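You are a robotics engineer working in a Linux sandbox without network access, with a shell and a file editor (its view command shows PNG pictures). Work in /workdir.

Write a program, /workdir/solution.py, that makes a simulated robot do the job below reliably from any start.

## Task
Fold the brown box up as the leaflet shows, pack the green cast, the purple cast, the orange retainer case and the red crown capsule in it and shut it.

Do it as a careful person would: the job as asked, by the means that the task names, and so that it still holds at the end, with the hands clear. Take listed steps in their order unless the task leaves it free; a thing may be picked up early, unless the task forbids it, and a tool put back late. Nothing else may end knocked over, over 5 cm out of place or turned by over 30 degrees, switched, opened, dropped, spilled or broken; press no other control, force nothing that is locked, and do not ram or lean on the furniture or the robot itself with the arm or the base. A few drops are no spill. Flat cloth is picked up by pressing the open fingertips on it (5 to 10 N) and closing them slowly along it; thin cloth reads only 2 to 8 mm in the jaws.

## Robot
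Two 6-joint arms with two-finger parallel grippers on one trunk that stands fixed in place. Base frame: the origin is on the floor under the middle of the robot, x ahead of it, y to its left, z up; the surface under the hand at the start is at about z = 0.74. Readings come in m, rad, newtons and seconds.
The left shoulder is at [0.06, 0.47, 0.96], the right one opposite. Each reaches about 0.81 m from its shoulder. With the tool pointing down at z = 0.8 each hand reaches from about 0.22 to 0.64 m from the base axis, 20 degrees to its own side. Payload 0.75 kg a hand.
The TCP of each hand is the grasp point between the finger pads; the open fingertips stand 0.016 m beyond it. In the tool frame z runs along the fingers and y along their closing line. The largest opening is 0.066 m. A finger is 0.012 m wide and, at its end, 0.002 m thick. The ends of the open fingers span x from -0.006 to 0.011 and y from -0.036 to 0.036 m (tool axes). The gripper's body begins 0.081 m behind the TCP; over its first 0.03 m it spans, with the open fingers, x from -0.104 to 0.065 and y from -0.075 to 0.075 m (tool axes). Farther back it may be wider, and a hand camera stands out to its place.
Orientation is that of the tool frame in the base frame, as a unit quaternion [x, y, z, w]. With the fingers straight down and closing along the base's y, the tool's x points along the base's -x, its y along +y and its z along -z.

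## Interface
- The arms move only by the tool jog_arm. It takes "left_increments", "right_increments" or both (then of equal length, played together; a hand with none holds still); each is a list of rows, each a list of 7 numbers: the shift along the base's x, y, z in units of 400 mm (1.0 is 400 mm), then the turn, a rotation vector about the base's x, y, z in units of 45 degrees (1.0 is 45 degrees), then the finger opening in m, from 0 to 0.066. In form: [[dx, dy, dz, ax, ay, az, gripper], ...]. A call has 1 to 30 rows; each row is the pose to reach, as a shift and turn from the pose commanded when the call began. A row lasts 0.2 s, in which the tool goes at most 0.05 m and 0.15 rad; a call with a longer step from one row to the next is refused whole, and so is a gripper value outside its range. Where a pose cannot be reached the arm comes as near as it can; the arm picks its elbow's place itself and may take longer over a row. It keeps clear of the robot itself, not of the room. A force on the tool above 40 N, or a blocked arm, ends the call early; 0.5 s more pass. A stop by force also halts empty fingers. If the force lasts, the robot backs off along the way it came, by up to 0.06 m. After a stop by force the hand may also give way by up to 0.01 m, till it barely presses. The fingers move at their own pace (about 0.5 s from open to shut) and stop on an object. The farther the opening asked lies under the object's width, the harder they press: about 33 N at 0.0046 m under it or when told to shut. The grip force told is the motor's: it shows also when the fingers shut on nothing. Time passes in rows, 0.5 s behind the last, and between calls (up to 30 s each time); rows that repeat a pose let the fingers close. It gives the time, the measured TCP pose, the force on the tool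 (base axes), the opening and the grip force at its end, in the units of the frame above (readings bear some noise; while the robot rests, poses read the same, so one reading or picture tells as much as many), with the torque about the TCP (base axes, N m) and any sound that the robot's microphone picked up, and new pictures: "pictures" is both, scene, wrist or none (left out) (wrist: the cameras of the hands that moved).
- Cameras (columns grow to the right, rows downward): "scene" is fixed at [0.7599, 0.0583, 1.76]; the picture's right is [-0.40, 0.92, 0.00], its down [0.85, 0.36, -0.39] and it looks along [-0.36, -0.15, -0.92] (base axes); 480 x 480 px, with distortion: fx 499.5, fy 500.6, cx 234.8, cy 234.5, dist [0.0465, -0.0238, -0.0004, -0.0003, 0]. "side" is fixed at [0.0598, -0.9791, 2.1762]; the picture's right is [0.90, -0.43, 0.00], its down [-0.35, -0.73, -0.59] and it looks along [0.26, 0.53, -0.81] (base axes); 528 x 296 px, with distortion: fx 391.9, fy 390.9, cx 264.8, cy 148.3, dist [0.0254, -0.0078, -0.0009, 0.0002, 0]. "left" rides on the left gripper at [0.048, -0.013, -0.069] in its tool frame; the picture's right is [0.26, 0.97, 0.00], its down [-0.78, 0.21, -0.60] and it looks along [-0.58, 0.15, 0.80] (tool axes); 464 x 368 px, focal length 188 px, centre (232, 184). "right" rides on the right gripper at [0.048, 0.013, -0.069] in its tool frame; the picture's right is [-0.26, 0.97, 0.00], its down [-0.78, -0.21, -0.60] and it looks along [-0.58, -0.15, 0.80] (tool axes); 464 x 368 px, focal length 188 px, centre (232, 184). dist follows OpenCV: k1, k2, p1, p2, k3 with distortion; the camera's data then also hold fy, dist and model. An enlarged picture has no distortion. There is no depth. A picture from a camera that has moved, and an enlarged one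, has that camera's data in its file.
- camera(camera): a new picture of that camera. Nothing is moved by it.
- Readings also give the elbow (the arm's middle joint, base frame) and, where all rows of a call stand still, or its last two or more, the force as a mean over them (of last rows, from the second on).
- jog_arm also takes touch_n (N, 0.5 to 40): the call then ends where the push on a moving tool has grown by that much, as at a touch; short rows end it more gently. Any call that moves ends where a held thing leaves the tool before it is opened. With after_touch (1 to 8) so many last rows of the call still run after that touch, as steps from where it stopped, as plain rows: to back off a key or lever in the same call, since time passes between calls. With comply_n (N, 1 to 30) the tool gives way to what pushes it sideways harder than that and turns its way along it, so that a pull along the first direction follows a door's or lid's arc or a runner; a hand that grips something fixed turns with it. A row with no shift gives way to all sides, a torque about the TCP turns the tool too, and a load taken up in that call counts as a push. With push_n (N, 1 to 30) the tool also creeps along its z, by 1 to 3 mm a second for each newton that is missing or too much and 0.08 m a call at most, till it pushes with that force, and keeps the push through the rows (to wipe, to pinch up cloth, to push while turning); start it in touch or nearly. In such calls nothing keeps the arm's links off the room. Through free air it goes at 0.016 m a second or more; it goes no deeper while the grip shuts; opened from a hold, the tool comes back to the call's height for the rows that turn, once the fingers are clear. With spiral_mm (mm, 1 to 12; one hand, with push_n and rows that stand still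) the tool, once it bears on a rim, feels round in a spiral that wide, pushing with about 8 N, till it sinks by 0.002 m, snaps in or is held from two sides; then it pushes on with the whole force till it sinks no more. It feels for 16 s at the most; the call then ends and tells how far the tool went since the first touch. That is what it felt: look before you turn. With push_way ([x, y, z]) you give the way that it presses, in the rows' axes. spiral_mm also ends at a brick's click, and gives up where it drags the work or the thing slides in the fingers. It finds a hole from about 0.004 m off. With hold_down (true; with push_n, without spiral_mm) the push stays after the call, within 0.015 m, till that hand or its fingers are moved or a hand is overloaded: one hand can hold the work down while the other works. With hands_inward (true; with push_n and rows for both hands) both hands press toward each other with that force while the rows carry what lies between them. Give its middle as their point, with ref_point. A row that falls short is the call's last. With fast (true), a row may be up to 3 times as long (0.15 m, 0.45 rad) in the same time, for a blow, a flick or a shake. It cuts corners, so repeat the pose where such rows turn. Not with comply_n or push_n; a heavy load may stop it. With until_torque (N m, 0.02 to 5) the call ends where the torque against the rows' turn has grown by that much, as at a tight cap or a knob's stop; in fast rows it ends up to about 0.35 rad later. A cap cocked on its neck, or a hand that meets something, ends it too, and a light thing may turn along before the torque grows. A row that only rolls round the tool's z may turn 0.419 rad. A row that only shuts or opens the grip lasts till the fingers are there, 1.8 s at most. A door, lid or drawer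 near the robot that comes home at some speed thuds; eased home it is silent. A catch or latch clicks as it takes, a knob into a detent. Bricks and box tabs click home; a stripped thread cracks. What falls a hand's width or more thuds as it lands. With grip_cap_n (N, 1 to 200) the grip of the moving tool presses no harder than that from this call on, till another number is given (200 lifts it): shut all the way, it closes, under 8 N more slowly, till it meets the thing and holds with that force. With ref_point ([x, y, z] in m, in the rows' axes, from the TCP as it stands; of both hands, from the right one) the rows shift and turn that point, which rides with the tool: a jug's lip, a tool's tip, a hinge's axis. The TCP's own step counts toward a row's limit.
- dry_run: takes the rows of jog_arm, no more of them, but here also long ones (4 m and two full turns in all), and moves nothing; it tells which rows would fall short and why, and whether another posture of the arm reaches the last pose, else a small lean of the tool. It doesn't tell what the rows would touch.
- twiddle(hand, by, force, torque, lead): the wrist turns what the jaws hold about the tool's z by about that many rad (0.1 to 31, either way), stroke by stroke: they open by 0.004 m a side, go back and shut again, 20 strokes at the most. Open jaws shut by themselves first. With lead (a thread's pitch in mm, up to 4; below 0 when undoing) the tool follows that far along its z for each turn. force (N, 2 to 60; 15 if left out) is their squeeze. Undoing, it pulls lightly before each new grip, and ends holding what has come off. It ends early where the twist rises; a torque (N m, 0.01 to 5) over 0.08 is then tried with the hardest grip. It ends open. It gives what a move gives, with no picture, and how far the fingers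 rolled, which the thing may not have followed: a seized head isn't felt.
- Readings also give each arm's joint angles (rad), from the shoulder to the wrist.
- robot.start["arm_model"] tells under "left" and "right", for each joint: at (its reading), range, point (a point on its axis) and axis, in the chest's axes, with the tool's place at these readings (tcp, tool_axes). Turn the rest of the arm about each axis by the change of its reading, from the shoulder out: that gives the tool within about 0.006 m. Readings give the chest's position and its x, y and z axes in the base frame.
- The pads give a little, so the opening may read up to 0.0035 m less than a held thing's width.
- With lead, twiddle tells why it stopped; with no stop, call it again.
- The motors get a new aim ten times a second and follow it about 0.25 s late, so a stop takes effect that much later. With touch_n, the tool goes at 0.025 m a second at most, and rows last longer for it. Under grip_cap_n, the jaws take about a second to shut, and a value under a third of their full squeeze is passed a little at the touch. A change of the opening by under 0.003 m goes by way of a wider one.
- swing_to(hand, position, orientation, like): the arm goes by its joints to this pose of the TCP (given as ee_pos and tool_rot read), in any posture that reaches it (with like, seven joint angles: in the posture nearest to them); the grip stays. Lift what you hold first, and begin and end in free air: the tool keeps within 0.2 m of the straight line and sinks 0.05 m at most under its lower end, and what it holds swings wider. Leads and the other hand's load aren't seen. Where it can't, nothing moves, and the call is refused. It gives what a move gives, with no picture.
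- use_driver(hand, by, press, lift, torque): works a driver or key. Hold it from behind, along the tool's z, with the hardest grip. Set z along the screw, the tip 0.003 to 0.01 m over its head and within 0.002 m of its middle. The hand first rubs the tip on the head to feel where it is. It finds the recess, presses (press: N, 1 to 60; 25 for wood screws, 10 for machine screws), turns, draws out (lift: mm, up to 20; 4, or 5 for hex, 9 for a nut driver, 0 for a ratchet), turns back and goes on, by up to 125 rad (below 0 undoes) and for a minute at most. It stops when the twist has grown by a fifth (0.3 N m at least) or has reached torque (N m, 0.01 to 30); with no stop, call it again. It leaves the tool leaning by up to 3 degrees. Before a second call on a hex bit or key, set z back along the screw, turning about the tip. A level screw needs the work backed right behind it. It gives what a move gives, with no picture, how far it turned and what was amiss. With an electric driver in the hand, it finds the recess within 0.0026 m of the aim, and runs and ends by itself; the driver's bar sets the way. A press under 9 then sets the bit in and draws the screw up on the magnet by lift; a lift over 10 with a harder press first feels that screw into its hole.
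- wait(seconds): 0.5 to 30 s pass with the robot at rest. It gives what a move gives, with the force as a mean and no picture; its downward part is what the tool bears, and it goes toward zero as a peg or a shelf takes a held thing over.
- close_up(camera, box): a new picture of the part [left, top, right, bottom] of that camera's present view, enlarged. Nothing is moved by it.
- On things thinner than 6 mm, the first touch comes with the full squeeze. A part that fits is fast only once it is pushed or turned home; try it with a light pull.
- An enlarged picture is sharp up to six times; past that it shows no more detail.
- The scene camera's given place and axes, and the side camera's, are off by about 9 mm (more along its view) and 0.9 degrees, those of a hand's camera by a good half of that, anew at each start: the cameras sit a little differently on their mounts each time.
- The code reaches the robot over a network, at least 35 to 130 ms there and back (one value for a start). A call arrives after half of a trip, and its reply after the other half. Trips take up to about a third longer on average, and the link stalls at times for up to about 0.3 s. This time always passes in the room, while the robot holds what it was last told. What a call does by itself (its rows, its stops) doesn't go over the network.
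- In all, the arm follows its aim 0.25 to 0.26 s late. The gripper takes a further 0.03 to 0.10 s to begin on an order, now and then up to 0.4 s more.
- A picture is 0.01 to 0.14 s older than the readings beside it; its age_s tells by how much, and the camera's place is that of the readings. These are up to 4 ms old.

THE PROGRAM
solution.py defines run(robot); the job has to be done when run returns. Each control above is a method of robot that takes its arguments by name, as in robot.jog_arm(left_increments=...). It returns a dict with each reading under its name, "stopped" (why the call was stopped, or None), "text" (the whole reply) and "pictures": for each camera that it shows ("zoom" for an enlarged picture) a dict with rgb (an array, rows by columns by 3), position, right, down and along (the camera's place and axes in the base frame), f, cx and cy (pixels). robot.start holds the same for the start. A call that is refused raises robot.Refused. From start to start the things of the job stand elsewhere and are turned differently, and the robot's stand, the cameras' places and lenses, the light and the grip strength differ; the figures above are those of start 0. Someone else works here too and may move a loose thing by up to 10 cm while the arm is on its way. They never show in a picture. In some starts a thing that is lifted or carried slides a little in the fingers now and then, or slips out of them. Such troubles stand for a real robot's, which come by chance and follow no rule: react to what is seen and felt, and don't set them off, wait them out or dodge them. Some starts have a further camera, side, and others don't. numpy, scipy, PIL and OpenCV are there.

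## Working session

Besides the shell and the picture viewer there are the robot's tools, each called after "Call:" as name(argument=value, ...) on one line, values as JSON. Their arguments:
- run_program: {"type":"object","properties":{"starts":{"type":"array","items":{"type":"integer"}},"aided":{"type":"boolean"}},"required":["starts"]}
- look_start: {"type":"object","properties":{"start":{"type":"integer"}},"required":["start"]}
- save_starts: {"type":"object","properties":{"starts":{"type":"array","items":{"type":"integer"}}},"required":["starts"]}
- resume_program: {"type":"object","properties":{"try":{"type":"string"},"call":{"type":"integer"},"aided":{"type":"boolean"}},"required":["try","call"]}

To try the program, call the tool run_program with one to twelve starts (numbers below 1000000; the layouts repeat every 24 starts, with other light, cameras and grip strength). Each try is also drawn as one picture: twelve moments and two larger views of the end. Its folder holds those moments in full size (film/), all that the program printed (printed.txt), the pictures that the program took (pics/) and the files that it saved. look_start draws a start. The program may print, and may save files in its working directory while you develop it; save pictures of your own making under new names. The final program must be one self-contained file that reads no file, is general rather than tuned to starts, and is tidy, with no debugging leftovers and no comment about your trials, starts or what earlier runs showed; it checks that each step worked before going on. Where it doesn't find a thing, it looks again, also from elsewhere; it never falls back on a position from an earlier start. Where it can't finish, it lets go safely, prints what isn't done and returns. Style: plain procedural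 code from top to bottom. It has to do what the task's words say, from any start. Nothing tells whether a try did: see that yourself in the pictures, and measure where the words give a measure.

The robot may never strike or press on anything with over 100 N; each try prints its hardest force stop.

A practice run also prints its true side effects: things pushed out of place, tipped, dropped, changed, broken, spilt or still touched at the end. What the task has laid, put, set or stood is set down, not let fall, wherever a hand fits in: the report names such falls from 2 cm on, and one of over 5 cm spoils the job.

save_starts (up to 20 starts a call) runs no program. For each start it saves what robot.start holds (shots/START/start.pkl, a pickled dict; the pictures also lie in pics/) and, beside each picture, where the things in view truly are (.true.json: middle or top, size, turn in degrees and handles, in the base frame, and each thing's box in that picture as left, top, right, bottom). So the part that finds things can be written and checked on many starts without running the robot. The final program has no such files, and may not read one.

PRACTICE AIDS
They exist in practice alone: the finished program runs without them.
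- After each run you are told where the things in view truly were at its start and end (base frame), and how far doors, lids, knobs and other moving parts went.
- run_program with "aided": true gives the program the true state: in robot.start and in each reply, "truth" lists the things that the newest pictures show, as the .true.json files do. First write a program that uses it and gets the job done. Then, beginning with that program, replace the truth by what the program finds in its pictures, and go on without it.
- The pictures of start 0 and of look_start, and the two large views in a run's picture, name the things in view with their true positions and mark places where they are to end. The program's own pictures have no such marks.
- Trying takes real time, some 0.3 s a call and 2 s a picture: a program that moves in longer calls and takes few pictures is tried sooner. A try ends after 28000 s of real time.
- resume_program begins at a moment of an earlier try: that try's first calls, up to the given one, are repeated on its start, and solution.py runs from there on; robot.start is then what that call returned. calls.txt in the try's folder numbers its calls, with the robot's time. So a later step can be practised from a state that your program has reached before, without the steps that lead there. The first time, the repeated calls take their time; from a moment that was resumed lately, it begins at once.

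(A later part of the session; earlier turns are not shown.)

```bash
cd /workdir && python3 dev/fake.py 0.3 2>&1 | grep '!!\|Try\|Error\|packed\|Not done' | cut -c1-140 | sort | uniq -c | head -12; cp -r src bak/src_049; cat src/*.py > solution.py; python3 -m py_compile solution.py; wc -l solution.py
```

```text
      1   !! left fold_wing<do<do reach 0.411 pitch 1.23 roll 2.37 lift 0.63 rail/flap -0
      1   !! left fold_wing<do<do reach 0.413 pitch 1.27 roll 2.42 lift 0.67 rail/flap 0
      1   !! left fold_wing<do<do reach 0.531 pitch 1.21 roll 1.96 lift 0.84 finger/far wing 2
      1   !! left pinch<g<fold_wing reach 0.476 pitch 1.03 roll 0.37 lift 0.85 finger/far wing 2
1456 solution.py
```

Call:
run_program(starts=[100,101,102,103,104,105,106,107,108,109,110,111], aided=false)

```text
start 100: the program ran to its end; ended at 972 s after 409 calls; force stops 0; side effects: none; picture: runs/049_start100/film.png
truly, at the start (base frame, m): brown box middle [0.32, 0.013, 0.741], turned -12.0 degrees; green cast middle [0.433, -0.315, 0.758], turned 85.0 degrees; brown box inside top [0.32, 0.014, 0.743], turned -12.0 degrees; purple cast middle [0.339, -0.222, 0.758], turned 85.0 degrees; orange retainer case middle [0.33, -0.307, 0.757], turned 85.0 degrees; red crown capsule middle [0.439, -0.226, 0.755], turned 85.0 degrees; brown box front wall middle [0.299, -0.09, 0.741], turned to -0.0 degrees (shut 90.0, open 0.0); brown box wall top middle [0.294, -0.115, 0.741], turned to -0.0 degrees (shut 90.0, open 0.0); brown box left side middle [0.208, 0.035, 0.741], turned to 0.0 degrees (shut 90.0, open 0.0); brown box left front ear middle [0.187, -0.069, 0.741], turned to -0.0 degrees (shut 90.0, open 0.0); brown box inner wall middle [0.289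, -0.14, 0.741], turned to 0.0 degrees (shut 90.0, open 0.0); brown box right side middle [0.432, -0.01, 0.741], turned to 0.0 degrees (shut 90.0, open 0.0); brown box right front ear middle [0.41, -0.115, 0.741], turned to -0.0 degrees (shut 90.0, open 0.0); brown box back wall middle [0.341, 0.115, 0.741], turned to -0.0 degrees (shut 90.0, open 0.0); brown box left back ear middle [0.229, 0.137, 0.741], turned to 0.0 degrees (shut 90.0, open 0.0); brown box right back ear middle [0.452, 0.091, 0.741], turned to 0.0 degrees (shut 90.0, open 0.0)
truly, at the end (base frame, m): brown box middle [0.377, -0.03, 0.741], turned -4.0 degrees; green cast middle [0.34, 0.008, 0.757], turned 87.0 degrees; brown box inside top [0.377, -0.029, 0.743], turned -4.0 degrees; purple cast middle [0.415, 0.007, 0.757], turned 87.0 degrees; orange retainer case middle [0.336, -0.062, 0.756], turned 87.0 degrees; red crown capsule middle [0.411, -0.065, 0.754], turned 87.0 degrees; teal t-shirt middle [0.336, -0.55, 0.785], its own corners (two of the hem, then the upper outer ends) [[0.38, -0.414, 0.746], [0.354, -0.55, 0.745], [0.259, -0.464, 0.747], [0.415, -0.48, 0.745]], the middle of its top edge [0.327, -0.69, 0.753], 13% lying open; folded teal t-shirt middle [0.402, 0.503, 0.769], turned -89.0 degrees; folded teal t-shirt middle [0.407, 0.507, 0.749], turned -91.0 degrees; dispatch tray middle [0.385, -0.268, 0.746], turned 85.0 degrees; grey laundry basket middle [0.465, -0.55, 0.765], turned -90.0 degrees; brown box wall top middle [0.372, -0.109, 0.787], turned to 82.2 degrees (shut 90.0, open 0.0); brown box left front ear middle [0.309, -0.105, 0.765], turned to 89.6 degrees (shut 90.0, open 0.0); teal t-shirt middle [0.586, -0.55, 0.785], its own corners (two of the hem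, then the upper outer ends) [[0.61, -0.41, 0.746], [0.604, -0.548, 0.745], [0.498, -0.476, 0.747], [0.654, -0.471, 0.745]], the middle of its top edge [0.596, -0.69, 0.753], 13% lying open; brown box front wall middle [0.372, -0.112, 0.764], turned to 89.4 degrees (shut 90.0, open 0.0); brown box inner wall middle [0.373, -0.105, 0.765], turned to 96.9 degrees (shut 90.0, open 0.0)
truly, parts that move: brown box front wall turns from 90 (shut) to 0 (open) degrees: -0 at the start, -0.1 to 90.7 on the way, 89.4 at the end; brown box wall top turns from 90 (shut) to 0 (open) degrees: -0 at the start, -0 to 97.5 on the way, 82.2 at the end; brown box left side turns from 90 (shut) to 0 (open) degrees: 0 at the start, -0.1 to 146 on the way, 88.7 at the end; brown box left front ear turns from 90 (shut) to 0 (open) degrees: -0 at the start, -27.5 to 137.9 on the way, 89.6 at the end; brown box inner wall turns from 90 (shut) to 0 (open) degrees: 0 at the start, 0 to 110.6 on the way, 96.9 at the end; brown box right side turns from 90 (shut) to 0 (open) degrees: 0 at the start, 0 to 157.4 on the way, 89.9 at the end; brown box right front ear turns from 90 (shut) to 0 (open) degrees: -0 at the start, -68.1 to 137 on the way, 89.6 at the end; brown box back wall turns from 90 (shut) to 0 (open) degrees: -0 at the start, -1.3 to 90.6 on the way, 87.1 at the end
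Trying to crease the sides: the left hand has no hold of the card.
The box is packed and shut.

start 101: the program ran to its end; ended at 1016 s after 427 calls; force stops 0; side effects: none; picture: runs/049_start101/film.png
truly, at the start (base frame, m): brown box middle [0.394, 0.043, 0.741], turned -17.0 degrees; green cast middle [0.462, -0.225, 0.758], turned -93.0 degrees; brown box inside top [0.394, 0.044, 0.743], turned -17.0 degrees; purple cast middle [0.559, -0.314, 0.758], turned -93.0 degrees; orange retainer case middle [0.565, -0.228, 0.757], turned -93.0 degrees; red crown capsule middle [0.459, -0.314, 0.755], turned -93.0 degrees; brown box front wall middle [0.364, -0.057, 0.741], turned to -0.0 degrees (shut 90.0, open 0.0); brown box left side middle [0.285, 0.076, 0.741], turned to 0.0 degrees (shut 90.0, open 0.0); brown box wall top middle [0.356, -0.082, 0.741], turned to -0.0 degrees (shut 90.0, open 0.0); brown box left front ear middle [0.254, -0.027, 0.741], turned to -0.0 degrees (shut 90.0, open 0.0); brown box inner wall middle [0.349, -0.106, 0.741], turned to 0.0 degrees (shut 90.0, open 0.0); brown box back wall middle [0.424, 0.143, 0.741], turned to -0.0 degrees (shut 90.0, open 0.0); brown box right side middle [0.503, 0.01, 0.741], turned to 0.0 degrees (shut 90.0, open 0.0); brown box left back ear middle [0.315, 0.175, 0.741], turned to 0.0 degrees (shut 90.0, open 0.0); brown box right front ear middle [0.472, -0.092, 0.741], turned to -0.0 degrees (shut 90.0, open 0.0); brown box right back ear middle [0.533, 0.109, 0.741], turned to 0.0 degrees (shut 90.0, open 0.0)
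truly, at the end (base frame, m): brown box middle [0.378, -0.042, 0.741], turned -5.0 degrees; green cast middle [0.342, -0.004, 0.757], turned -98.0 degrees; brown box inside top [0.378, -0.04, 0.743], turned -5.0 degrees; purple cast middle [0.418, -0.004, 0.757], turned -94.0 degrees; orange retainer case middle [0.336, -0.069, 0.756], turned -95.0 degrees; red crown capsule middle [0.413, -0.072, 0.754], turned -95.0 degrees; teal t-shirt middle [0.436, -0.55, 0.785], its own corners (two of the hem, then the upper outer ends) [[0.48, -0.414, 0.746], [0.454, -0.55, 0.745], [0.359, -0.464, 0.747], [0.515, -0.48, 0.745]], the middle of its top edge [0.427, -0.69, 0.753], 13% lying open; folded teal t-shirt middle [0.502, 0.503, 0.769], turned -89.0 degrees; folded teal t-shirt middle [0.507, 0.507, 0.749], turned -91.0 degrees; brown box wall top middle [0.371, -0.12, 0.786], turned to 94.9 degrees (shut 90.0, open 0.0); dispatch tray middle [0.511, -0.269, 0.746], turned -93.0 degrees; brown box left front ear middle [0.308, -0.114, 0.764], turned to 89.6 degrees (shut 90.0, open 0.0); brown box front wall middle [0.37, -0.124, 0.764], turned to 89.4 degrees (shut 90.0, open 0.0); brown box inner wall middle [0.371, -0.116, 0.764], turned to 84.2 degrees (shut 90.0, open 0.0); brown box lid flap middle [0.371, -0.112, 0.762], turned to 84.4 degrees (shut 90.0, open 0.0); grey laundry basket middle [0.565, -0.55, 0.765], turned -90.0 degrees
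truly, parts that move: brown box front wall turns from 90 (shut) to 0 (open) degrees: -0 at the start, -0.1 to 91 on the way, 89.4 at the end; brown box left side turns from 90 (shut) to 0 (open) degrees: 0 at the start, -0.1 to 147.8 on the way, 89.8 at the end; brown box wall top turns from 90 (shut) to 0 (open) degrees: -0 at the start, -0 to 97.4 on the way, 94.9 at the end; brown box left front ear turns from 90 (shut) to 0 (open) degrees: -0 at the start, -33.4 to 138.2 on the way, 89.6 at the end; brown box inner wall turns from 90 (shut) to 0 (open) degrees: 0 at the start, 0 to 110.3 on the way, 84.2 at the end; brown box back wall turns from 90 (shut) to 0 (open) degrees: -0 at the start, -1.3 to 90.6 on the way, 87.3 at the end; brown box right side turns from 90 (shut) to 0 (open) degrees: 0 at the start, 0 to 149.2 on the way, 89.8 at the end; brown box left back ear turns from 90 (shut) to 0 (open) degrees: 0 at the start, -33.3 to 138.4 on the way, 89.4 at the end
Trying to crease the sides: the left hand has no hold of the card.
The box is packed and shut.

start 102: the program ran to its end; ended at 1009 s after 427 calls; force stops 0; side effects: none; picture: runs/049_start102/film.png
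truly, at the start (base frame, m): brown box middle [0.395, 0.009, 0.741], turned 3.0 degrees; green cast middle [0.509, -0.306, 0.758], turned 94.0 degrees; brown box inside top [0.395, 0.011, 0.743], turned 3.0 degrees; purple cast middle [0.402, -0.229, 0.758], turned 94.0 degrees; orange retainer case middle [0.406, -0.315, 0.757], turned 94.0 degrees; red crown capsule middle [0.502, -0.217, 0.755], turned 94.0 degrees; teal t-shirt middle [0.436, -0.55, 0.785], its own corners (two of the hem, then the upper outer ends) [[0.48, -0.414, 0.746], [0.454, -0.55, 0.745], [0.359, -0.464, 0.747], [0.515, -0.48, 0.745]], the middle of its top edge [0.427, -0.69, 0.753], 13% lying open; brown box left side middle [0.281, 0.004, 0.741], turned to 0.0 degrees (shut 90.0, open 0.0); brown box left back ear middle [0.277, 0.107, 0.741], turned to 0.0 degrees (shut 90.0, open 0.0); brown box back wall middle [0.39, 0.113, 0.741], turned to -0.0 degrees (shut 90.0, open 0.0); brown box left front ear middle [0.286, -0.103, 0.741], turned to -0.0 degrees (shut 90.0, open 0.0); dispatch tray middle [0.455, -0.267, 0.746], turned 94.0 degrees; grey laundry basket middle [0.565, -0.55, 0.765], turned -90.0 degrees; brown box front wall middle [0.4, -0.095, 0.741], turned to -0.0 degrees (shut 90.0, open 0.0); brown box left lid wing middle [0.282, 0.21, 0.741], turned to 0.0 degrees (shut 90.0, open 0.0); brown box wall top middle [0.401, -0.121, 0.741], turned to -0.0 degrees (shut 90.0, open 0.0)
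truly, at the end (base frame, m): brown box middle [0.381, -0.024, 0.741], turned -3.0 degrees; green cast middle [0.344, 0.018, 0.757], turned 89.0 degrees; brown box inside top [0.381, -0.023, 0.743], turned -3.0 degrees; purple cast middle [0.418, 0.011, 0.757], turned 87.0 degrees; orange retainer case middle [0.34, -0.056, 0.756], turned 89.0 degrees; red crown capsule middle [0.417, -0.058, 0.754], turned 87.0 degrees; teal t-shirt middle [0.436, -0.55, 0.785], its own corners (two of the hem, then the upper outer ends) [[0.48, -0.414, 0.746], [0.454, -0.55, 0.745], [0.359, -0.464, 0.747], [0.515, -0.48, 0.745]], the middle of its top edge [0.427, -0.69, 0.753], 13% lying open; folded teal t-shirt middle [0.502, 0.503, 0.769], turned -89.0 degrees; folded teal t-shirt middle [0.507, 0.507, 0.749], turned -91.0 degrees; dispatch tray middle [0.455, -0.267, 0.746], turned 94.0 degrees; brown box wall top middle [0.377, -0.103, 0.787], turned to 82.9 degrees (shut 90.0, open 0.0); brown box left front ear middle [0.314, -0.1, 0.765], turned to 89.6 degrees (shut 90.0, open 0.0); grey laundry basket middle [0.565, -0.55, 0.765], turned -90.0 degrees; brown box front wall middle [0.377, -0.106, 0.764], turned to 89.4 degrees (shut 90.0, open 0.0); brown box inner wall middle [0.377, -0.099, 0.765], turned to 96.3 degrees (shut 90.0, open 0.0); brown box lid flap middle [0.378, -0.095, 0.771], turned to 87.3 degrees (shut 90.0, open 0.0)
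truly, parts that move: brown box left side turns from 90 (shut) to 0 (open) degrees: 0 at the start, -0.2 to 149.5 on the way, 89 at the end; brown box left back ear turns from 90 (shut) to 0 (open) degrees: 0 at the start, -41.5 to 137.7 on the way, 89.3 at the end; brown box back wall turns from 90 (shut) to 0 (open) degrees: -0 at the start, -1.3 to 90.6 on the way, 87.2 at the end; brown box left front ear turns from 90 (shut) to 0 (open) degrees: -0 at the start, -41.5 to 138.1 on the way, 89.6 at the end; brown box front wall turns from 90 (shut) to 0 (open) degrees: -0 at the start, -0.1 to 90.8 on the way, 89.4 at the end; brown box left lid wing turns from 90 (shut) to 0 (open) degrees: 0 at the start, 0 to 143 on the way, 87.4 at the end; brown box wall top turns from 90 (shut) to 0 (open) degrees: -0 at the start, -0 to 97.6 on the way, 82.9 at the end; brown box lid flap turns from 90 (shut) to 0 (open) degrees: 0 at the start, -27.9 to 100.2 on the way, 87.3 at the end
Trying to crease the sides: the left hand has no hold of the card.
The box is packed and shut.

start 103: the program ran to its end; ended at 999 s after 437 calls; force stops 0; side effects: none; picture: runs/049_start103/film.png
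truly, at the start (base frame, m): brown box middle [0.434, 0.003, 0.741], turned -1.0 degrees; green cast middle [0.404, -0.223, 0.758], turned -93.0 degrees; brown box inside top [0.434, 0.004, 0.743], turned -1.0 degrees; purple cast middle [0.502, -0.312, 0.758], turned -93.0 degrees; orange retainer case middle [0.508, -0.226, 0.757], turned -93.0 degrees; red crown capsule middle [0.402, -0.312, 0.755], turned -93.0 degrees; teal t-shirt middle [0.436, -0.55, 0.785], its own corners (two of the hem, then the upper outer ends) [[0.48, -0.414, 0.746], [0.454, -0.55, 0.745], [0.359, -0.464, 0.747], [0.515, -0.48, 0.745]], the middle of its top edge [0.427, -0.69, 0.753], 13% lying open; dispatch tray middle [0.454, -0.267, 0.746], turned -93.0 degrees; brown box left side middle [0.319, 0.005, 0.741], turned to 0.0 degrees (shut 90.0, open 0.0); brown box left back ear middle [0.322, 0.109, 0.741], turned to 0.0 degrees (shut 90.0, open 0.0); grey laundry basket middle [0.565, -0.55, 0.765], turned -90.0 degrees; brown box left front ear middle [0.317, -0.102, 0.741], turned to -0.0 degrees (shut 90.0, open 0.0); brown box back wall middle [0.436, 0.107, 0.741], turned to -0.0 degrees (shut 90.0, open 0.0); brown box left lid wing middle [0.334, 0.211, 0.741], turned to 0.0 degrees (shut 90.0, open 0.0); brown box inner wall middle [0.43, -0.153, 0.741], turned to 0.0 degrees (shut 90.0, open 0.0); brown box front wall middle [0.431, -0.102, 0.741], turned to -0.0 degrees (shut 90.0, open 0.0)
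truly, at the end (base frame, m): brown box middle [0.381, -0.028, 0.741], turned -1.0 degrees; green cast middle [0.343, 0.012, 0.757], turned -93.0 degrees; brown box inside top [0.381, -0.026, 0.743], turned -1.0 degrees; purple cast middle [0.42, 0.013, 0.757], turned -90.0 degrees; orange retainer case middle [0.343, -0.061, 0.756], turned -91.0 degrees; red crown capsule middle [0.419, -0.058, 0.754], turned -91.0 degrees; teal t-shirt middle [0.436, -0.55, 0.785], its own corners (two of the hem, then the upper outer ends) [[0.48, -0.414, 0.746], [0.454, -0.55, 0.745], [0.359, -0.464, 0.747], [0.515, -0.48, 0.745]], the middle of its top edge [0.427, -0.69, 0.753], 13% lying open; folded teal t-shirt middle [0.502, 0.503, 0.769], turned -89.0 degrees; folded teal t-shirt middle [0.507, 0.507, 0.749], turned -91.0 degrees; dispatch tray middle [0.454, -0.267, 0.746], turned -93.0 degrees; brown box wall top middle [0.379, -0.106, 0.786], turned to 91.1 degrees (shut 90.0, open 0.0); brown box left front ear middle [0.316, -0.105, 0.764], turned to 89.6 degrees (shut 90.0, open 0.0); brown box front wall middle [0.379, -0.11, 0.764], turned to 89.3 degrees (shut 90.0, open 0.0); grey laundry basket middle [0.565, -0.55, 0.765], turned -90.0 degrees; brown box inner wall middle [0.379, -0.103, 0.764], turned to 88.0 degrees (shut 90.0, open 0.0); brown box lid flap middle [0.379, -0.098, 0.768], turned to 86.5 degrees (shut 90.0, open 0.0)
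truly, parts that move: brown box left side turns from 90 (shut) to 0 (open) degrees: 0 at the start, -0.1 to 149 on the way, 89.2 at the end; brown box left back ear turns from 90 (shut) to 0 (open) degrees: 0 at the start, -39.2 to 138.2 on the way, 89.3 at the end; brown box left front ear turns from 90 (shut) to 0 (open) degrees: -0 at the start, -39.3 to 138.2 on the way, 89.6 at the end; brown box back wall turns from 90 (shut) to 0 (open) degrees: -0 at the start, -1.3 to 90.6 on the way, 87.1 at the end; brown box left lid wing turns from 90 (shut) to 0 (open) degrees: 0 at the start, -0.2 to 144.3 on the way, 87.5 at the end; brown box inner wall turns from 90 (shut) to 0 (open) degrees: 0 at the start, 0 to 109.1 on the way, 88 at the end; brown box front wall turns from 90 (shut) to 0 (open) degrees: -0 at the start, -0.1 to 91.1 on the way, 89.3 at the end; brown box lid flap turns from 90 (shut) to 0 (open) degrees: 0 at the start, -30 to 107.8 on the way, 86.5 at the end
Trying to crease the sides: the left hand has no hold of the card.
The box is packed and shut.

start 104: the program ran to its end; ended at 964 s after 409 calls; force stops 0; side effects: none; picture: runs/049_start104/film.png
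truly, at the start (base frame, m): brown box middle [0.351, 0.011, 0.741], turned -2.0 degrees; green cast middle [0.339, -0.219, 0.758], turned -92.0 degrees; brown box inside top [0.351, 0.013, 0.743], turned -2.0 degrees; purple cast middle [0.438, -0.306, 0.758], turned -92.0 degrees; orange retainer case middle [0.442, -0.22, 0.757], turned -92.0 degrees; red crown capsule middle [0.338, -0.308, 0.755], turned -92.0 degrees; teal t-shirt middle [0.386, -0.55, 0.785], its own corners (two of the hem, then the upper outer ends) [[0.43, -0.414, 0.746], [0.404, -0.55, 0.745], [0.309, -0.464, 0.747], [0.465, -0.48, 0.745]], the middle of its top edge [0.377, -0.69, 0.753], 13% lying open; brown box back wall middle [0.354, 0.115, 0.741], turned to -0.0 degrees (shut 90.0, open 0.0); brown box right side middle [0.465, 0.007, 0.741], turned to 0.0 degrees (shut 90.0, open 0.0); brown box left side middle [0.237, 0.015, 0.741], turned to 0.0 degrees (shut 90.0, open 0.0); brown box front wall middle [0.347, -0.093, 0.741], turned to -0.0 degrees (shut 90.0, open 0.0); brown box right back ear middle [0.468, 0.111, 0.741], turned to 0.0 degrees (shut 90.0, open 0.0); brown box left back ear middle [0.241, 0.119, 0.741], turned to 0.0 degrees (shut 90.0, open 0.0); brown box wall top middle [0.346, -0.119, 0.741], turned to -0.0 degrees (shut 90.0, open 0.0); brown box right front ear middle [0.461, -0.099, 0.741], turned to -0.0 degrees (shut 90.0, open 0.0); brown box left front ear middle [0.233, -0.091, 0.741], turned to -0.0 degrees (shut 90.0, open 0.0)
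truly, at the end (base frame, m): brown box middle [0.374, -0.047, 0.741], turned -4.0 degrees; green cast middle [0.336, -0.01, 0.757], turned -96.0 degrees; brown box inside top [0.374, -0.046, 0.743], turned -4.0 degrees; purple cast middle [0.411, -0.009, 0.757], turned -93.0 degrees; orange retainer case middle [0.332, -0.08, 0.756], turned -95.0 degrees; red crown capsule middle [0.409, -0.08, 0.754], turned -93.0 degrees; teal t-shirt middle [0.386, -0.55, 0.785], its own corners (two of the hem, then the upper outer ends) [[0.43, -0.414, 0.746], [0.404, -0.55, 0.745], [0.309, -0.464, 0.747], [0.465, -0.48, 0.745]], the middle of its top edge [0.377, -0.69, 0.753], 13% lying open; folded teal t-shirt middle [0.452, 0.503, 0.769], turned -89.0 degrees; folded teal t-shirt middle [0.457, 0.507, 0.749], turned -91.0 degrees; dispatch tray middle [0.389, -0.263, 0.746], turned -92.0 degrees; grey laundry basket middle [0.515, -0.55, 0.765], turned -90.0 degrees; brown box wall top middle [0.369, -0.126, 0.786], turned to 94.9 degrees (shut 90.0, open 0.0); brown box left front ear middle [0.306, -0.122, 0.764], turned to 89.6 degrees (shut 90.0, open 0.0); brown box front wall middle [0.369, -0.129, 0.764], turned to 89.4 degrees (shut 90.0, open 0.0); brown box inner wall middle [0.369, -0.122, 0.764], turned to 84.2 degrees (shut 90.0, open 0.0); brown box lid flap middle [0.369, -0.117, 0.762], turned to 84.4 degrees (shut 90.0, open 0.0)
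truly, parts that move: brown box back wall turns from 90 (shut) to 0 (open) degrees: -0 at the start, -1.2 to 90.6 on the way, 87.3 at the end; brown box right side turns from 90 (shut) to 0 (open) degrees: 0 at the start, 0 to 158.2 on the way, 89.8 at the end; brown box left side turns from 90 (shut) to 0 (open) degrees: 0 at the start, -0.1 to 148.3 on the way, 89.3 at the end; brown box front wall turns from 90 (shut) to 0 (open) degrees: -0 at the start, -0.1 to 90.7 on the way, 89.4 at the end; brown box right back ear turns from 90 (shut) to 0 (open) degrees: 0 at the start, -70.1 to 137.8 on the way, 89.4 at the end; brown box left back ear turns from 90 (shut) to 0 (open) degrees: 0 at the start, -34.6 to 139 on the way, 89.4 at the end; brown box wall top turns from 90 (shut) to 0 (open) degrees: -0 at the start, -0 to 96.7 on the way, 94.9 at the end; brown box right front ear turns from 90 (shut) to 0 (open) degrees: -0 at the start, -70.2 to 137.2 on the way, 89.6 at the end
Trying to crease the sides: the left hand has no hold of the card.
The box is packed and shut.

start 105: the program ran to its end; ended at 961 s after 414 calls; force stops 1, the hardest at 40 N; side effects: none; picture: runs/049_start105/film.png
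truly, at the start (base frame, m): brown box middle [0.432, 0.002, 0.741], turned -16.0 degrees; green cast middle [0.5, -0.329, 0.758], turned 88.0 degrees; brown box inside top [0.433, 0.004, 0.743], turned -16.0 degrees; purple cast middle [0.401, -0.242, 0.758], turned 88.0 degrees; orange retainer case middle [0.397, -0.328, 0.757], turned 88.0 degrees; red crown capsule middle [0.501, -0.24, 0.755], turned 88.0 degrees; brown box left side middle [0.323, 0.034, 0.741], turned to 0.0 degrees (shut 90.0, open 0.0); brown box left front ear middle [0.293, -0.068, 0.741], turned to -0.0 degrees (shut 90.0, open 0.0); teal t-shirt middle [0.336, -0.55, 0.785], its own corners (two of the hem, then the upper outer ends) [[0.38, -0.414, 0.746], [0.355, -0.55, 0.745], [0.259, -0.464, 0.747], [0.415, -0.48, 0.745]], the middle of its top edge [0.327, -0.689, 0.753], 13% lying open; dispatch tray middle [0.45, -0.285, 0.746], turned 88.0 degrees; brown box front wall middle [0.403, -0.098, 0.741], turned to -0.0 degrees (shut 90.0, open 0.0); brown box left back ear middle [0.352, 0.134, 0.741], turned to 0.0 degrees (shut 90.0, open 0.0); brown box wall top middle [0.396, -0.123, 0.741], turned to -0.0 degrees (shut 90.0, open 0.0); brown box inner wall middle [0.389, -0.147, 0.741], turned to 0.0 degrees (shut 90.0, open 0.0); grey laundry basket middle [0.465, -0.55, 0.765], turned -90.0 degrees; brown box back wall middle [0.461, 0.102, 0.741], turned to -0.0 degrees (shut 90.0, open 0.0)
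truly, at the end (base frame, m): brown box middle [0.373, -0.027, 0.741], turned -3.0 degrees; green cast middle [0.338, 0.013, 0.757], turned 88.0 degrees; brown box inside top [0.373, -0.025, 0.743], turned -3.0 degrees; purple cast middle [0.413, 0.011, 0.757], turned 86.0 degrees; orange retainer case middle [0.333, -0.059, 0.756], turned 87.0 degrees; red crown capsule middle [0.409, -0.059, 0.754], turned 87.0 degrees; teal t-shirt middle [0.336, -0.55, 0.785], its own corners (two of the hem, then the upper outer ends) [[0.38, -0.414, 0.746], [0.355, -0.55, 0.745], [0.259, -0.464, 0.747], [0.415, -0.48, 0.745]], the middle of its top edge [0.327, -0.689, 0.753], 13% lying open; folded teal t-shirt middle [0.401, 0.503, 0.769], turned -89.0 degrees; folded teal t-shirt middle [0.407, 0.507, 0.749], turned -91.0 degrees; dispatch tray middle [0.45, -0.285, 0.746], turned 88.0 degrees; grey laundry basket middle [0.465, -0.55, 0.765], turned -90.0 degrees; brown box wall top middle [0.368, -0.105, 0.786], turned to 93.7 degrees (shut 90.0, open 0.0); brown box left lid wing middle [0.289, 0.053, 0.849], turned to 85.0 degrees (shut 90.0, open 0.0); brown box left front ear middle [0.306, -0.101, 0.764], turned to 89.6 degrees (shut 90.0, open 0.0); brown box lid middle [0.379, 0.065, 0.85], turned to 53.7 degrees (shut 90.0, open 0.0); brown box front wall middle [0.368, -0.109, 0.764], turned to 89.4 degrees (shut 90.0, open 0.0)
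truly, parts that move: brown box left side turns from 90 (shut) to 0 (open) degrees: 0 at the start, 0 to 149.3 on the way, 89.8 at the end; brown box left front ear turns from 90 (shut) to 0 (open) degrees: -0 at the start, -39 to 138 on the way, 89.6 at the end; brown box front wall turns from 90 (shut) to 0 (open) degrees: -0 at the start, -0.1 to 90.9 on the way, 89.4 at the end; brown box left back ear turns from 90 (shut) to 0 (open) degrees: 0 at the start, -38.9 to 137.7 on the way, 89.4 at the end; brown box wall top turns from 90 (shut) to 0 (open) degrees: -0 at the start, -0 to 97.7 on the way, 93.7 at the end; brown box inner wall turns from 90 (shut) to 0 (open) degrees: 0 at the start, 0 to 104 on the way, 85.4 at the end; brown box back wall turns from 90 (shut) to 0 (open) degrees: -0 at the start, -1.3 to 90.6 on the way, 87.2 at the end; brown box left lid wing turns from 90 (shut) to 0 (open) degrees: 0 at the start, -0.1 to 142.5 on the way, 85 at the end
Trying to crease the sides: the left hand has no hold of the card.
The box is packed and shut.

start 106: the program ran to its end; ended at 1032 s after 455 calls; force stops 0; side effects: none; picture: runs/049_start106/film.png
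truly, at the start (base frame, m): brown box middle [0.478, 0.019, 0.741], turned 4.0 degrees; green cast middle [0.409, -0.228, 0.758], turned -94.0 degrees; brown box inside top [0.478, 0.021, 0.743], turned 4.0 degrees; purple cast middle [0.505, -0.319, 0.758], turned -94.0 degrees; orange retainer case middle [0.512, -0.233, 0.757], turned -94.0 degrees; red crown capsule middle [0.405, -0.317, 0.755], turned -94.0 degrees; brown box left side middle [0.365, 0.012, 0.741], turned to 0.0 degrees (shut 90.0, open 0.0); brown box left back ear middle [0.358, 0.115, 0.741], turned to 0.0 degrees (shut 90.0, open 0.0); teal t-shirt middle [0.386, -0.55, 0.785], its own corners (two of the hem, then the upper outer ends) [[0.43, -0.414, 0.746], [0.404, -0.55, 0.745], [0.309, -0.464, 0.747], [0.465, -0.48, 0.745]], the middle of its top edge [0.377, -0.69, 0.753], 13% lying open; brown box left front ear middle [0.372, -0.095, 0.741], turned to -0.0 degrees (shut 90.0, open 0.0); brown box back wall middle [0.472, 0.123, 0.741], turned to -0.0 degrees (shut 90.0, open 0.0); dispatch tray middle [0.458, -0.274, 0.746], turned -94.0 degrees; brown box front wall middle [0.485, -0.085, 0.741], turned to -0.0 degrees (shut 90.0, open 0.0); brown box left lid wing middle [0.361, 0.218, 0.741], turned to 0.0 degrees (shut 90.0, open 0.0); brown box wall top middle [0.487, -0.111, 0.741], turned to -0.0 degrees (shut 90.0, open 0.0); brown box inner wall middle [0.489, -0.136, 0.741], turned to 0.0 degrees (shut 90.0, open 0.0)
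truly, at the end (base frame, m): brown box middle [0.38, -0.028, 0.741], turned -2.0 degrees; green cast middle [0.342, 0.011, 0.757], turned -94.0 degrees; brown box inside top [0.38, -0.026, 0.743], turned -2.0 degrees; purple cast middle [0.417, 0.012, 0.757], turned -89.0 degrees; orange retainer case middle [0.34, -0.059, 0.756], turned -92.0 degrees; red crown capsule middle [0.415, -0.057, 0.754], turned -92.0 degrees; teal t-shirt middle [0.386, -0.55, 0.785], its own corners (two of the hem, then the upper outer ends) [[0.43, -0.414, 0.746], [0.404, -0.55, 0.745], [0.309, -0.464, 0.747], [0.465, -0.48, 0.745]], the middle of its top edge [0.377, -0.69, 0.753], 13% lying open; folded teal t-shirt middle [0.452, 0.503, 0.769], turned -89.0 degrees; folded teal t-shirt middle [0.457, 0.507, 0.749], turned -91.0 degrees; dispatch tray middle [0.458, -0.274, 0.746], turned -94.0 degrees; grey laundry basket middle [0.515, -0.55, 0.765], turned -90.0 degrees; brown box wall top middle [0.377, -0.106, 0.787], turned to 89.7 degrees (shut 90.0, open 0.0); brown box left front ear middle [0.314, -0.104, 0.764], turned to 89.6 degrees (shut 90.0, open 0.0); brown box front wall middle [0.377, -0.109, 0.764], turned to 89.3 degrees (shut 90.0, open 0.0); brown box inner wall middle [0.377, -0.102, 0.764], turned to 89.4 degrees (shut 90.0, open 0.0); brown box lid flap middle [0.377, -0.098, 0.769], turned to 86.8 degrees (shut 90.0, open 0.0)
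truly, parts that move: brown box left side turns from 90 (shut) to 0 (open) degrees: 0 at the start, -0.1 to 153.6 on the way, 89.3 at the end; brown box left back ear turns from 90 (shut) to 0 (open) degrees: 0 at the start, -56.7 to 136 on the way, 89.3 at the end; brown box left front ear turns from 90 (shut) to 0 (open) degrees: -0 at the start, -56.7 to 138.8 on the way, 89.6 at the end; brown box back wall turns from 90 (shut) to 0 (open) degrees: -0 at the start, -1.3 to 90.6 on the way, 87.1 at the end; brown box front wall turns from 90 (shut) to 0 (open) degrees: -0 at the start, -0.1 to 90.7 on the way, 89.3 at the end; brown box left lid wing turns from 90 (shut) to 0 (open) degrees: 0 at the start, 0 to 142.8 on the way, 87.5 at the end; brown box wall top turns from 90 (shut) to 0 (open) degrees: -0 at the start, -0 to 97.7 on the way, 89.7 at the end; brown box inner wall turns from 90 (shut) to 0 (open) degrees: 0 at the start, 0 to 100.8 on the way, 89.4 at the end
Trying to crease the sides: the left hand has no hold of the card.
The box is packed and shut.

start 107: the program ran to its end; ended at 1065 s after 453 calls; force stops 0; side effects: none; picture: runs/049_start107/film.png
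truly, at the start (base frame, m): brown box middle [0.39, 0.0, 0.741], turned 2.0 degrees; green cast middle [0.362, -0.237, 0.758], turned -88.0 degrees; brown box inside top [0.39, 0.002, 0.743], turned 2.0 degrees; purple cast middle [0.468, -0.317, 0.758], turned -88.0 degrees; orange retainer case middle [0.465, -0.231, 0.757], turned -88.0 degrees; red crown capsule middle [0.368, -0.326, 0.755], turned -88.0 degrees; teal t-shirt middle [0.436, -0.55, 0.785], its own corners (two of the hem, then the upper outer ends) [[0.48, -0.414, 0.746], [0.454, -0.55, 0.745], [0.359, -0.464, 0.747], [0.515, -0.48, 0.745]], the middle of its top edge [0.427, -0.69, 0.753], 13% lying open; brown box left side middle [0.276, -0.005, 0.741], turned to 0.0 degrees (shut 90.0, open 0.0); dispatch tray middle [0.416, -0.277, 0.746], turned -88.0 degrees; brown box left back ear middle [0.272, 0.099, 0.741], turned to 0.0 degrees (shut 90.0, open 0.0); brown box back wall middle [0.386, 0.104, 0.741], turned to -0.0 degrees (shut 90.0, open 0.0); brown box left front ear middle [0.28, -0.111, 0.741], turned to -0.0 degrees (shut 90.0, open 0.0); grey laundry basket middle [0.565, -0.55, 0.765], turned -90.0 degrees; brown box front wall middle [0.394, -0.104, 0.741], turned to -0.0 degrees (shut 90.0, open 0.0); brown box left lid wing middle [0.278, 0.202, 0.741], turned to 0.0 degrees (shut 90.0, open 0.0); brown box wall top middle [0.395, -0.13, 0.741], turned to -0.0 degrees (shut 90.0, open 0.0)
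truly, at the end (base frame, m): brown box middle [0.382, -0.033, 0.741], turned -2.0 degrees; green cast middle [0.345, 0.009, 0.757], turned -93.0 degrees; brown box inside top [0.382, -0.032, 0.743], turned -2.0 degrees; purple cast middle [0.42, 0.006, 0.757], turned -90.0 degrees; orange retainer case middle [0.342, -0.064, 0.756], turned -93.0 degrees; red crown capsule middle [0.417, -0.063, 0.754], turned -92.0 degrees; teal t-shirt middle [0.436, -0.55, 0.785], its own corners (two of the hem, then the upper outer ends) [[0.48, -0.414, 0.746], [0.454, -0.55, 0.745], [0.359, -0.464, 0.747], [0.515, -0.48, 0.745]], the middle of its top edge [0.427, -0.69, 0.753], 13% lying open; dispatch tray middle [0.416, -0.277, 0.746], turned -88.0 degrees; folded teal t-shirt middle [0.502, 0.503, 0.769], turned -89.0 degrees; folded teal t-shirt middle [0.507, 0.507, 0.749], turned -91.0 degrees; brown box wall top middle [0.379, -0.112, 0.786], turned to 94.9 degrees (shut 90.0, open 0.0); brown box left front ear middle [0.316, -0.109, 0.764], turned to 89.6 degrees (shut 90.0, open 0.0); brown box front wall middle [0.379, -0.115, 0.764], turned to 89.4 degrees (shut 90.0, open 0.0); grey laundry basket middle [0.565, -0.55, 0.765], turned -90.0 degrees; brown box left lid wing middle [0.297, 0.043, 0.848], turned to 86.0 degrees (shut 90.0, open 0.0); brown box lid middle [0.386, 0.057, 0.85], turned to 54.8 degrees (shut 90.0, open 0.0)
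truly, parts that move: brown box left side turns from 90 (shut) to 0 (open) degrees: 0 at the start, -0.1 to 150.1 on the way, 89.8 at the end; brown box left back ear turns from 90 (shut) to 0 (open) degrees: 0 at the start, -42.4 to 137.3 on the way, 89.3 at the end; brown box back wall turns from 90 (shut) to 0 (open) degrees: -0 at the start, -1.3 to 90.6 on the way, 87 at the end; brown box left front ear turns from 90 (shut) to 0 (open) degrees: -0 at the start, -42.4 to 138.2 on the way, 89.6 at the end; brown box front wall turns from 90 (shut) to 0 (open) degrees: -0 at the start, -0.1 to 91 on the way, 89.4 at the end; brown box left lid wing turns from 90 (shut) to 0 (open) degrees: 0 at the start, -0.1 to 144.1 on the way, 86 at the end; brown box wall top turns from 90 (shut) to 0 (open) degrees: -0 at the start, -0 to 97.8 on the way, 94.9 at the end; brown box lid flap turns from 90 (shut) to 0 (open) degrees: 0 at the start, -28.6 to 100 on the way, 15.3 at the end
Trying to crease the sides: the left hand has no hold of the card.
The box is packed and shut.

start 108: the program ran to its end; ended at 999 s after 440 calls; force stops 0; side effects: none; picture: runs/049_start108/film.png
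truly, at the start (base frame, m): brown box middle [0.402, 0.047, 0.741], turned 21.0 degrees; green cast middle [0.362, -0.224, 0.758], turned -96.0 degrees; brown box inside top [0.401, 0.048, 0.743], turned 21.0 degrees; purple cast middle [0.454, -0.319, 0.758], turned -96.0 degrees; orange retainer case middle [0.465, -0.233, 0.757], turned -96.0 degrees; red crown capsule middle [0.354, -0.312, 0.755], turned -96.0 degrees; brown box left side middle [0.296, 0.006, 0.741], turned to 0.0 degrees (shut 90.0, open 0.0); brown box left back ear middle [0.258, 0.102, 0.741], turned to 0.0 degrees (shut 90.0, open 0.0); brown box left front ear middle [0.334, -0.094, 0.741], turned to -0.0 degrees (shut 90.0, open 0.0); brown box back wall middle [0.364, 0.144, 0.741], turned to -0.0 degrees (shut 90.0, open 0.0); brown box front wall middle [0.44, -0.05, 0.741], turned to -0.0 degrees (shut 90.0, open 0.0); brown box wall top middle [0.449, -0.075, 0.741], turned to -0.0 degrees (shut 90.0, open 0.0); brown box inner wall middle [0.458, -0.098, 0.741], turned to 0.0 degrees (shut 90.0, open 0.0); brown box left lid wing middle [0.23, 0.202, 0.741], turned to 0.0 degrees (shut 90.0, open 0.0); dispatch tray middle [0.409, -0.271, 0.746], turned -96.0 degrees; brown box right side middle [0.509, 0.088, 0.741], turned to 0.0 degrees (shut 90.0, open 0.0)
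truly, at the end (base frame, m): brown box middle [0.382, -0.034, 0.741], turned -4.0 degrees; green cast middle [0.346, 0.007, 0.757], turned -95.0 degrees; brown box inside top [0.382, -0.033, 0.743], turned -4.0 degrees; purple cast middle [0.421, 0.002, 0.757], turned -91.0 degrees; orange retainer case middle [0.341, -0.065, 0.756], turned -94.0 degrees; red crown capsule middle [0.418, -0.066, 0.754], turned -94.0 degrees; teal t-shirt middle [0.386, -0.55, 0.785], its own corners (two of the hem, then the upper outer ends) [[0.43, -0.414, 0.746], [0.405, -0.55, 0.745], [0.309, -0.464, 0.747], [0.465, -0.48, 0.745]], the middle of its top edge [0.377, -0.689, 0.753], 13% lying open; folded teal t-shirt middle [0.451, 0.503, 0.769], turned -89.0 degrees; folded teal t-shirt middle [0.457, 0.507, 0.749], turned -91.0 degrees; dispatch tray middle [0.409, -0.271, 0.746], turned -97.0 degrees; grey laundry basket middle [0.515, -0.55, 0.765], turned -90.0 degrees; brown box wall top middle [0.377, -0.113, 0.787], turned to 82.9 degrees (shut 90.0, open 0.0); brown box left front ear middle [0.314, -0.109, 0.764], turned to 89.6 degrees (shut 90.0, open 0.0); brown box front wall middle [0.377, -0.116, 0.764], turned to 89.4 degrees (shut 90.0, open 0.0); brown box inner wall middle [0.377, -0.109, 0.765], turned to 96.1 degrees (shut 90.0, open 0.0); brown box lid flap middle [0.377, -0.104, 0.77], turned to 87.3 degrees (shut 90.0, open 0.0)
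truly, parts that move: brown box left side turns from 90 (shut) to 0 (open) degrees: 0 at the start, -0.1 to 149.5 on the way, 89.1 at the end; brown box left back ear turns from 90 (shut) to 0 (open) degrees: 0 at the start, -39.7 to 137.7 on the way, 89.3 at the end; brown box left front ear turns from 90 (shut) to 0 (open) degrees: -0 at the start, -39.8 to 138 on the way, 89.6 at the end; brown box back wall turns from 90 (shut) to 0 (open) degrees: -0 at the start, -1.2 to 90.6 on the way, 87.3 at the end; brown box front wall turns from 90 (shut) to 0 (open) degrees: -0 at the start, -0.1 to 90.7 on the way, 89.4 at the end; brown box wall top turns from 90 (shut) to 0 (open) degrees: -0 at the start, -0 to 97.6 on the way, 82.9 at the end; brown box inner wall turns from 90 (shut) to 0 (open) degrees: 0 at the start, 0 to 110.3 on the way, 96.1 at the end; brown box left lid wing turns from 90 (shut) to 0 (open) degrees: 0 at the start, -0.4 to 144.3 on the way, 87.4 at the end
Trying to crease the sides: the left hand has no hold of the card.
Trying to pack the green cast: the green cast has slipped from the fingers.
The box is packed and shut.

start 109: the program ran to its end; ended at 972 s after 404 calls; force stops 0; side effects: none; picture: runs/049_start109/film.png
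truly, at the start (base frame, m): brown box middle [0.359, 0.021, 0.741], turned -7.0 degrees; green cast middle [0.35, -0.239, 0.758], turned -85.0 degrees; brown box inside top [0.36, 0.023, 0.743], turned -7.0 degrees; purple cast middle [0.459, -0.314, 0.758], turned -85.0 degrees; orange retainer case middle [0.453, -0.228, 0.757], turned -85.0 degrees; red crown capsule middle [0.36, -0.327, 0.755], turned -85.0 degrees; brown box front wall middle [0.346, -0.082, 0.741], turned to -0.0 degrees (shut 90.0, open 0.0); brown box wall top middle [0.343, -0.108, 0.741], turned to -0.0 degrees (shut 90.0, open 0.0); brown box left side middle [0.246, 0.036, 0.741], turned to 0.0 degrees (shut 90.0, open 0.0); brown box inner wall middle [0.339, -0.133, 0.741], turned to 0.0 degrees (shut 90.0, open 0.0); brown box right side middle [0.473, 0.006, 0.741], turned to 0.0 degrees (shut 90.0, open 0.0); brown box left front ear middle [0.233, -0.07, 0.741], turned to -0.0 degrees (shut 90.0, open 0.0); brown box right front ear middle [0.459, -0.1, 0.741], turned to -0.0 degrees (shut 90.0, open 0.0); brown box back wall middle [0.373, 0.124, 0.741], turned to -0.0 degrees (shut 90.0, open 0.0); brown box left back ear middle [0.26, 0.139, 0.741], turned to 0.0 degrees (shut 90.0, open 0.0); brown box right back ear middle [0.486, 0.109, 0.741], turned to 0.0 degrees (shut 90.0, open 0.0)
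truly, at the end (base frame, m): brown box middle [0.374, -0.032, 0.741], turned -2.0 degrees; green cast middle [0.337, 0.007, 0.757], turned -94.0 degrees; brown box inside top [0.374, -0.03, 0.743], turned -2.0 degrees; purple cast middle [0.413, 0.004, 0.757], turned -89.0 degrees; orange retainer case middle [0.334, -0.064, 0.756], turned -92.0 degrees; red crown capsule middle [0.41, -0.064, 0.754], turned -92.0 degrees; teal t-shirt middle [0.386, -0.55, 0.785], its own corners (two of the hem, then the upper outer ends) [[0.43, -0.414, 0.746], [0.405, -0.55, 0.745], [0.309, -0.464, 0.747], [0.465, -0.48, 0.745]], the middle of its top edge [0.377, -0.689, 0.753], 13% lying open; folded teal t-shirt middle [0.451, 0.503, 0.769], turned -89.0 degrees; folded teal t-shirt middle [0.457, 0.507, 0.749], turned -91.0 degrees; dispatch tray middle [0.405, -0.276, 0.746], turned -85.0 degrees; grey laundry basket middle [0.515, -0.55, 0.765], turned -90.0 degrees; brown box wall top middle [0.372, -0.11, 0.787], turned to 84.6 degrees (shut 90.0, open 0.0); brown box left front ear middle [0.308, -0.108, 0.764], turned to 89.6 degrees (shut 90.0, open 0.0); brown box front wall middle [0.371, -0.114, 0.764], turned to 89.4 degrees (shut 90.0, open 0.0); brown box inner wall middle [0.372, -0.107, 0.765], turned to 95.3 degrees (shut 90.0, open 0.0); brown box lid flap middle [0.372, -0.102, 0.77], turned to 86.4 degrees (shut 90.0, open 0.0)
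truly, parts that move: brown box front wall turns from 90 (shut) to 0 (open) degrees: -0 at the start, -0.1 to 90.7 on the way, 89.4 at the end; brown box wall top turns from 90 (shut) to 0 (open) degrees: -0 at the start, -0 to 97.7 on the way, 84.6 at the end; brown box left side turns from 90 (shut) to 0 (open) degrees: 0 at the start, -0.2 to 147.7 on the way, 89 at the end; brown box inner wall turns from 90 (shut) to 0 (open) degrees: 0 at the start, 0 to 109.3 on the way, 95.3 at the end; brown box right side turns from 90 (shut) to 0 (open) degrees: 0 at the start, 0 to 158.5 on the way, 89.3 at the end; brown box left front ear turns from 90 (shut) to 0 (open) degrees: -0 at the start, -32.2 to 138.3 on the way, 89.6 at the end; brown box right front ear turns from 90 (shut) to 0 (open) degrees: -0 at the start, -71.1 to 138.3 on the way, 89.6 at the end; brown box back wall turns from 90 (shut) to 0 (open) degrees: -0 at the start, -1.3 to 90.6 on the way, 87.4 at the end
Trying to crease the sides: the left hand has no hold of the card.
The box is packed and shut.

start 110: the program ran to its end; ended at 997 s after 436 calls; force stops 0; side effects: none; picture: runs/049_start110/film.png
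truly, at the start (base frame, m): brown box middle [0.398, 0.01, 0.741], turned 17.0 degrees; green cast middle [0.364, -0.231, 0.758], turned -88.0 degrees; brown box inside top [0.397, 0.012, 0.743], turned 17.0 degrees; purple cast middle [0.469, -0.312, 0.758], turned -88.0 degrees; orange retainer case middle [0.467, -0.226, 0.757], turned -88.0 degrees; red crown capsule middle [0.369, -0.32, 0.755], turned -88.0 degrees; dispatch tray middle [0.417, -0.271, 0.746], turned -88.0 degrees; brown box left side middle [0.288, -0.022, 0.741], turned to 0.0 degrees (shut 90.0, open 0.0); brown box left back ear middle [0.259, 0.077, 0.741], turned to 0.0 degrees (shut 90.0, open 0.0); brown box left front ear middle [0.319, -0.124, 0.741], turned to -0.0 degrees (shut 90.0, open 0.0); teal t-shirt middle [0.436, -0.55, 0.785], its own corners (two of the hem, then the upper outer ends) [[0.48, -0.414, 0.746], [0.454, -0.55, 0.745], [0.359, -0.464, 0.747], [0.515, -0.48, 0.745]], the middle of its top edge [0.427, -0.69, 0.753], 13% lying open; brown box back wall middle [0.368, 0.11, 0.741], turned to -0.0 degrees (shut 90.0, open 0.0); brown box inner wall middle [0.442, -0.139, 0.741], turned to 0.0 degrees (shut 90.0, open 0.0); brown box front wall middle [0.427, -0.09, 0.741], turned to -0.0 degrees (shut 90.0, open 0.0); brown box left lid wing middle [0.239, 0.178, 0.741], turned to 0.0 degrees (shut 90.0, open 0.0); brown box wall top middle [0.435, -0.114, 0.741], turned to -0.0 degrees (shut 90.0, open 0.0)
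truly, at the end (base frame, m): brown box middle [0.38, -0.027, 0.741], turned -4.0 degrees; green cast middle [0.344, 0.015, 0.757], turned -94.0 degrees; brown box inside top [0.381, -0.025, 0.743], turned -4.0 degrees; purple cast middle [0.419, 0.012, 0.757], turned -91.0 degrees; orange retainer case middle [0.34, -0.055, 0.756], turned -94.0 degrees; red crown capsule middle [0.415, -0.059, 0.754], turned -93.0 degrees; teal t-shirt middle [0.436, -0.55, 0.785], its own corners (two of the hem, then the upper outer ends) [[0.48, -0.414, 0.746], [0.454, -0.55, 0.745], [0.359, -0.464, 0.747], [0.515, -0.48, 0.745]], the middle of its top edge [0.427, -0.69, 0.753], 13% lying open; dispatch tray middle [0.417, -0.271, 0.746], turned -88.0 degrees; folded teal t-shirt middle [0.502, 0.503, 0.769], turned -89.0 degrees; folded teal t-shirt middle [0.507, 0.507, 0.749], turned -91.0 degrees; brown box wall top middle [0.375, -0.105, 0.787], turned to 83.8 degrees (shut 90.0, open 0.0); brown box left front ear middle [0.312, -0.101, 0.764], turned to 89.6 degrees (shut 90.0, open 0.0); brown box front wall middle [0.375, -0.108, 0.764], turned to 89.4 degrees (shut 90.0, open 0.0); brown box inner wall middle [0.375, -0.101, 0.765], turned to 95.3 degrees (shut 90.0, open 0.0); brown box lid flap middle [0.376, -0.097, 0.77], turned to 87.0 degrees (shut 90.0, open 0.0); grey laundry basket middle [0.565, -0.55, 0.765], turned -90.0 degrees
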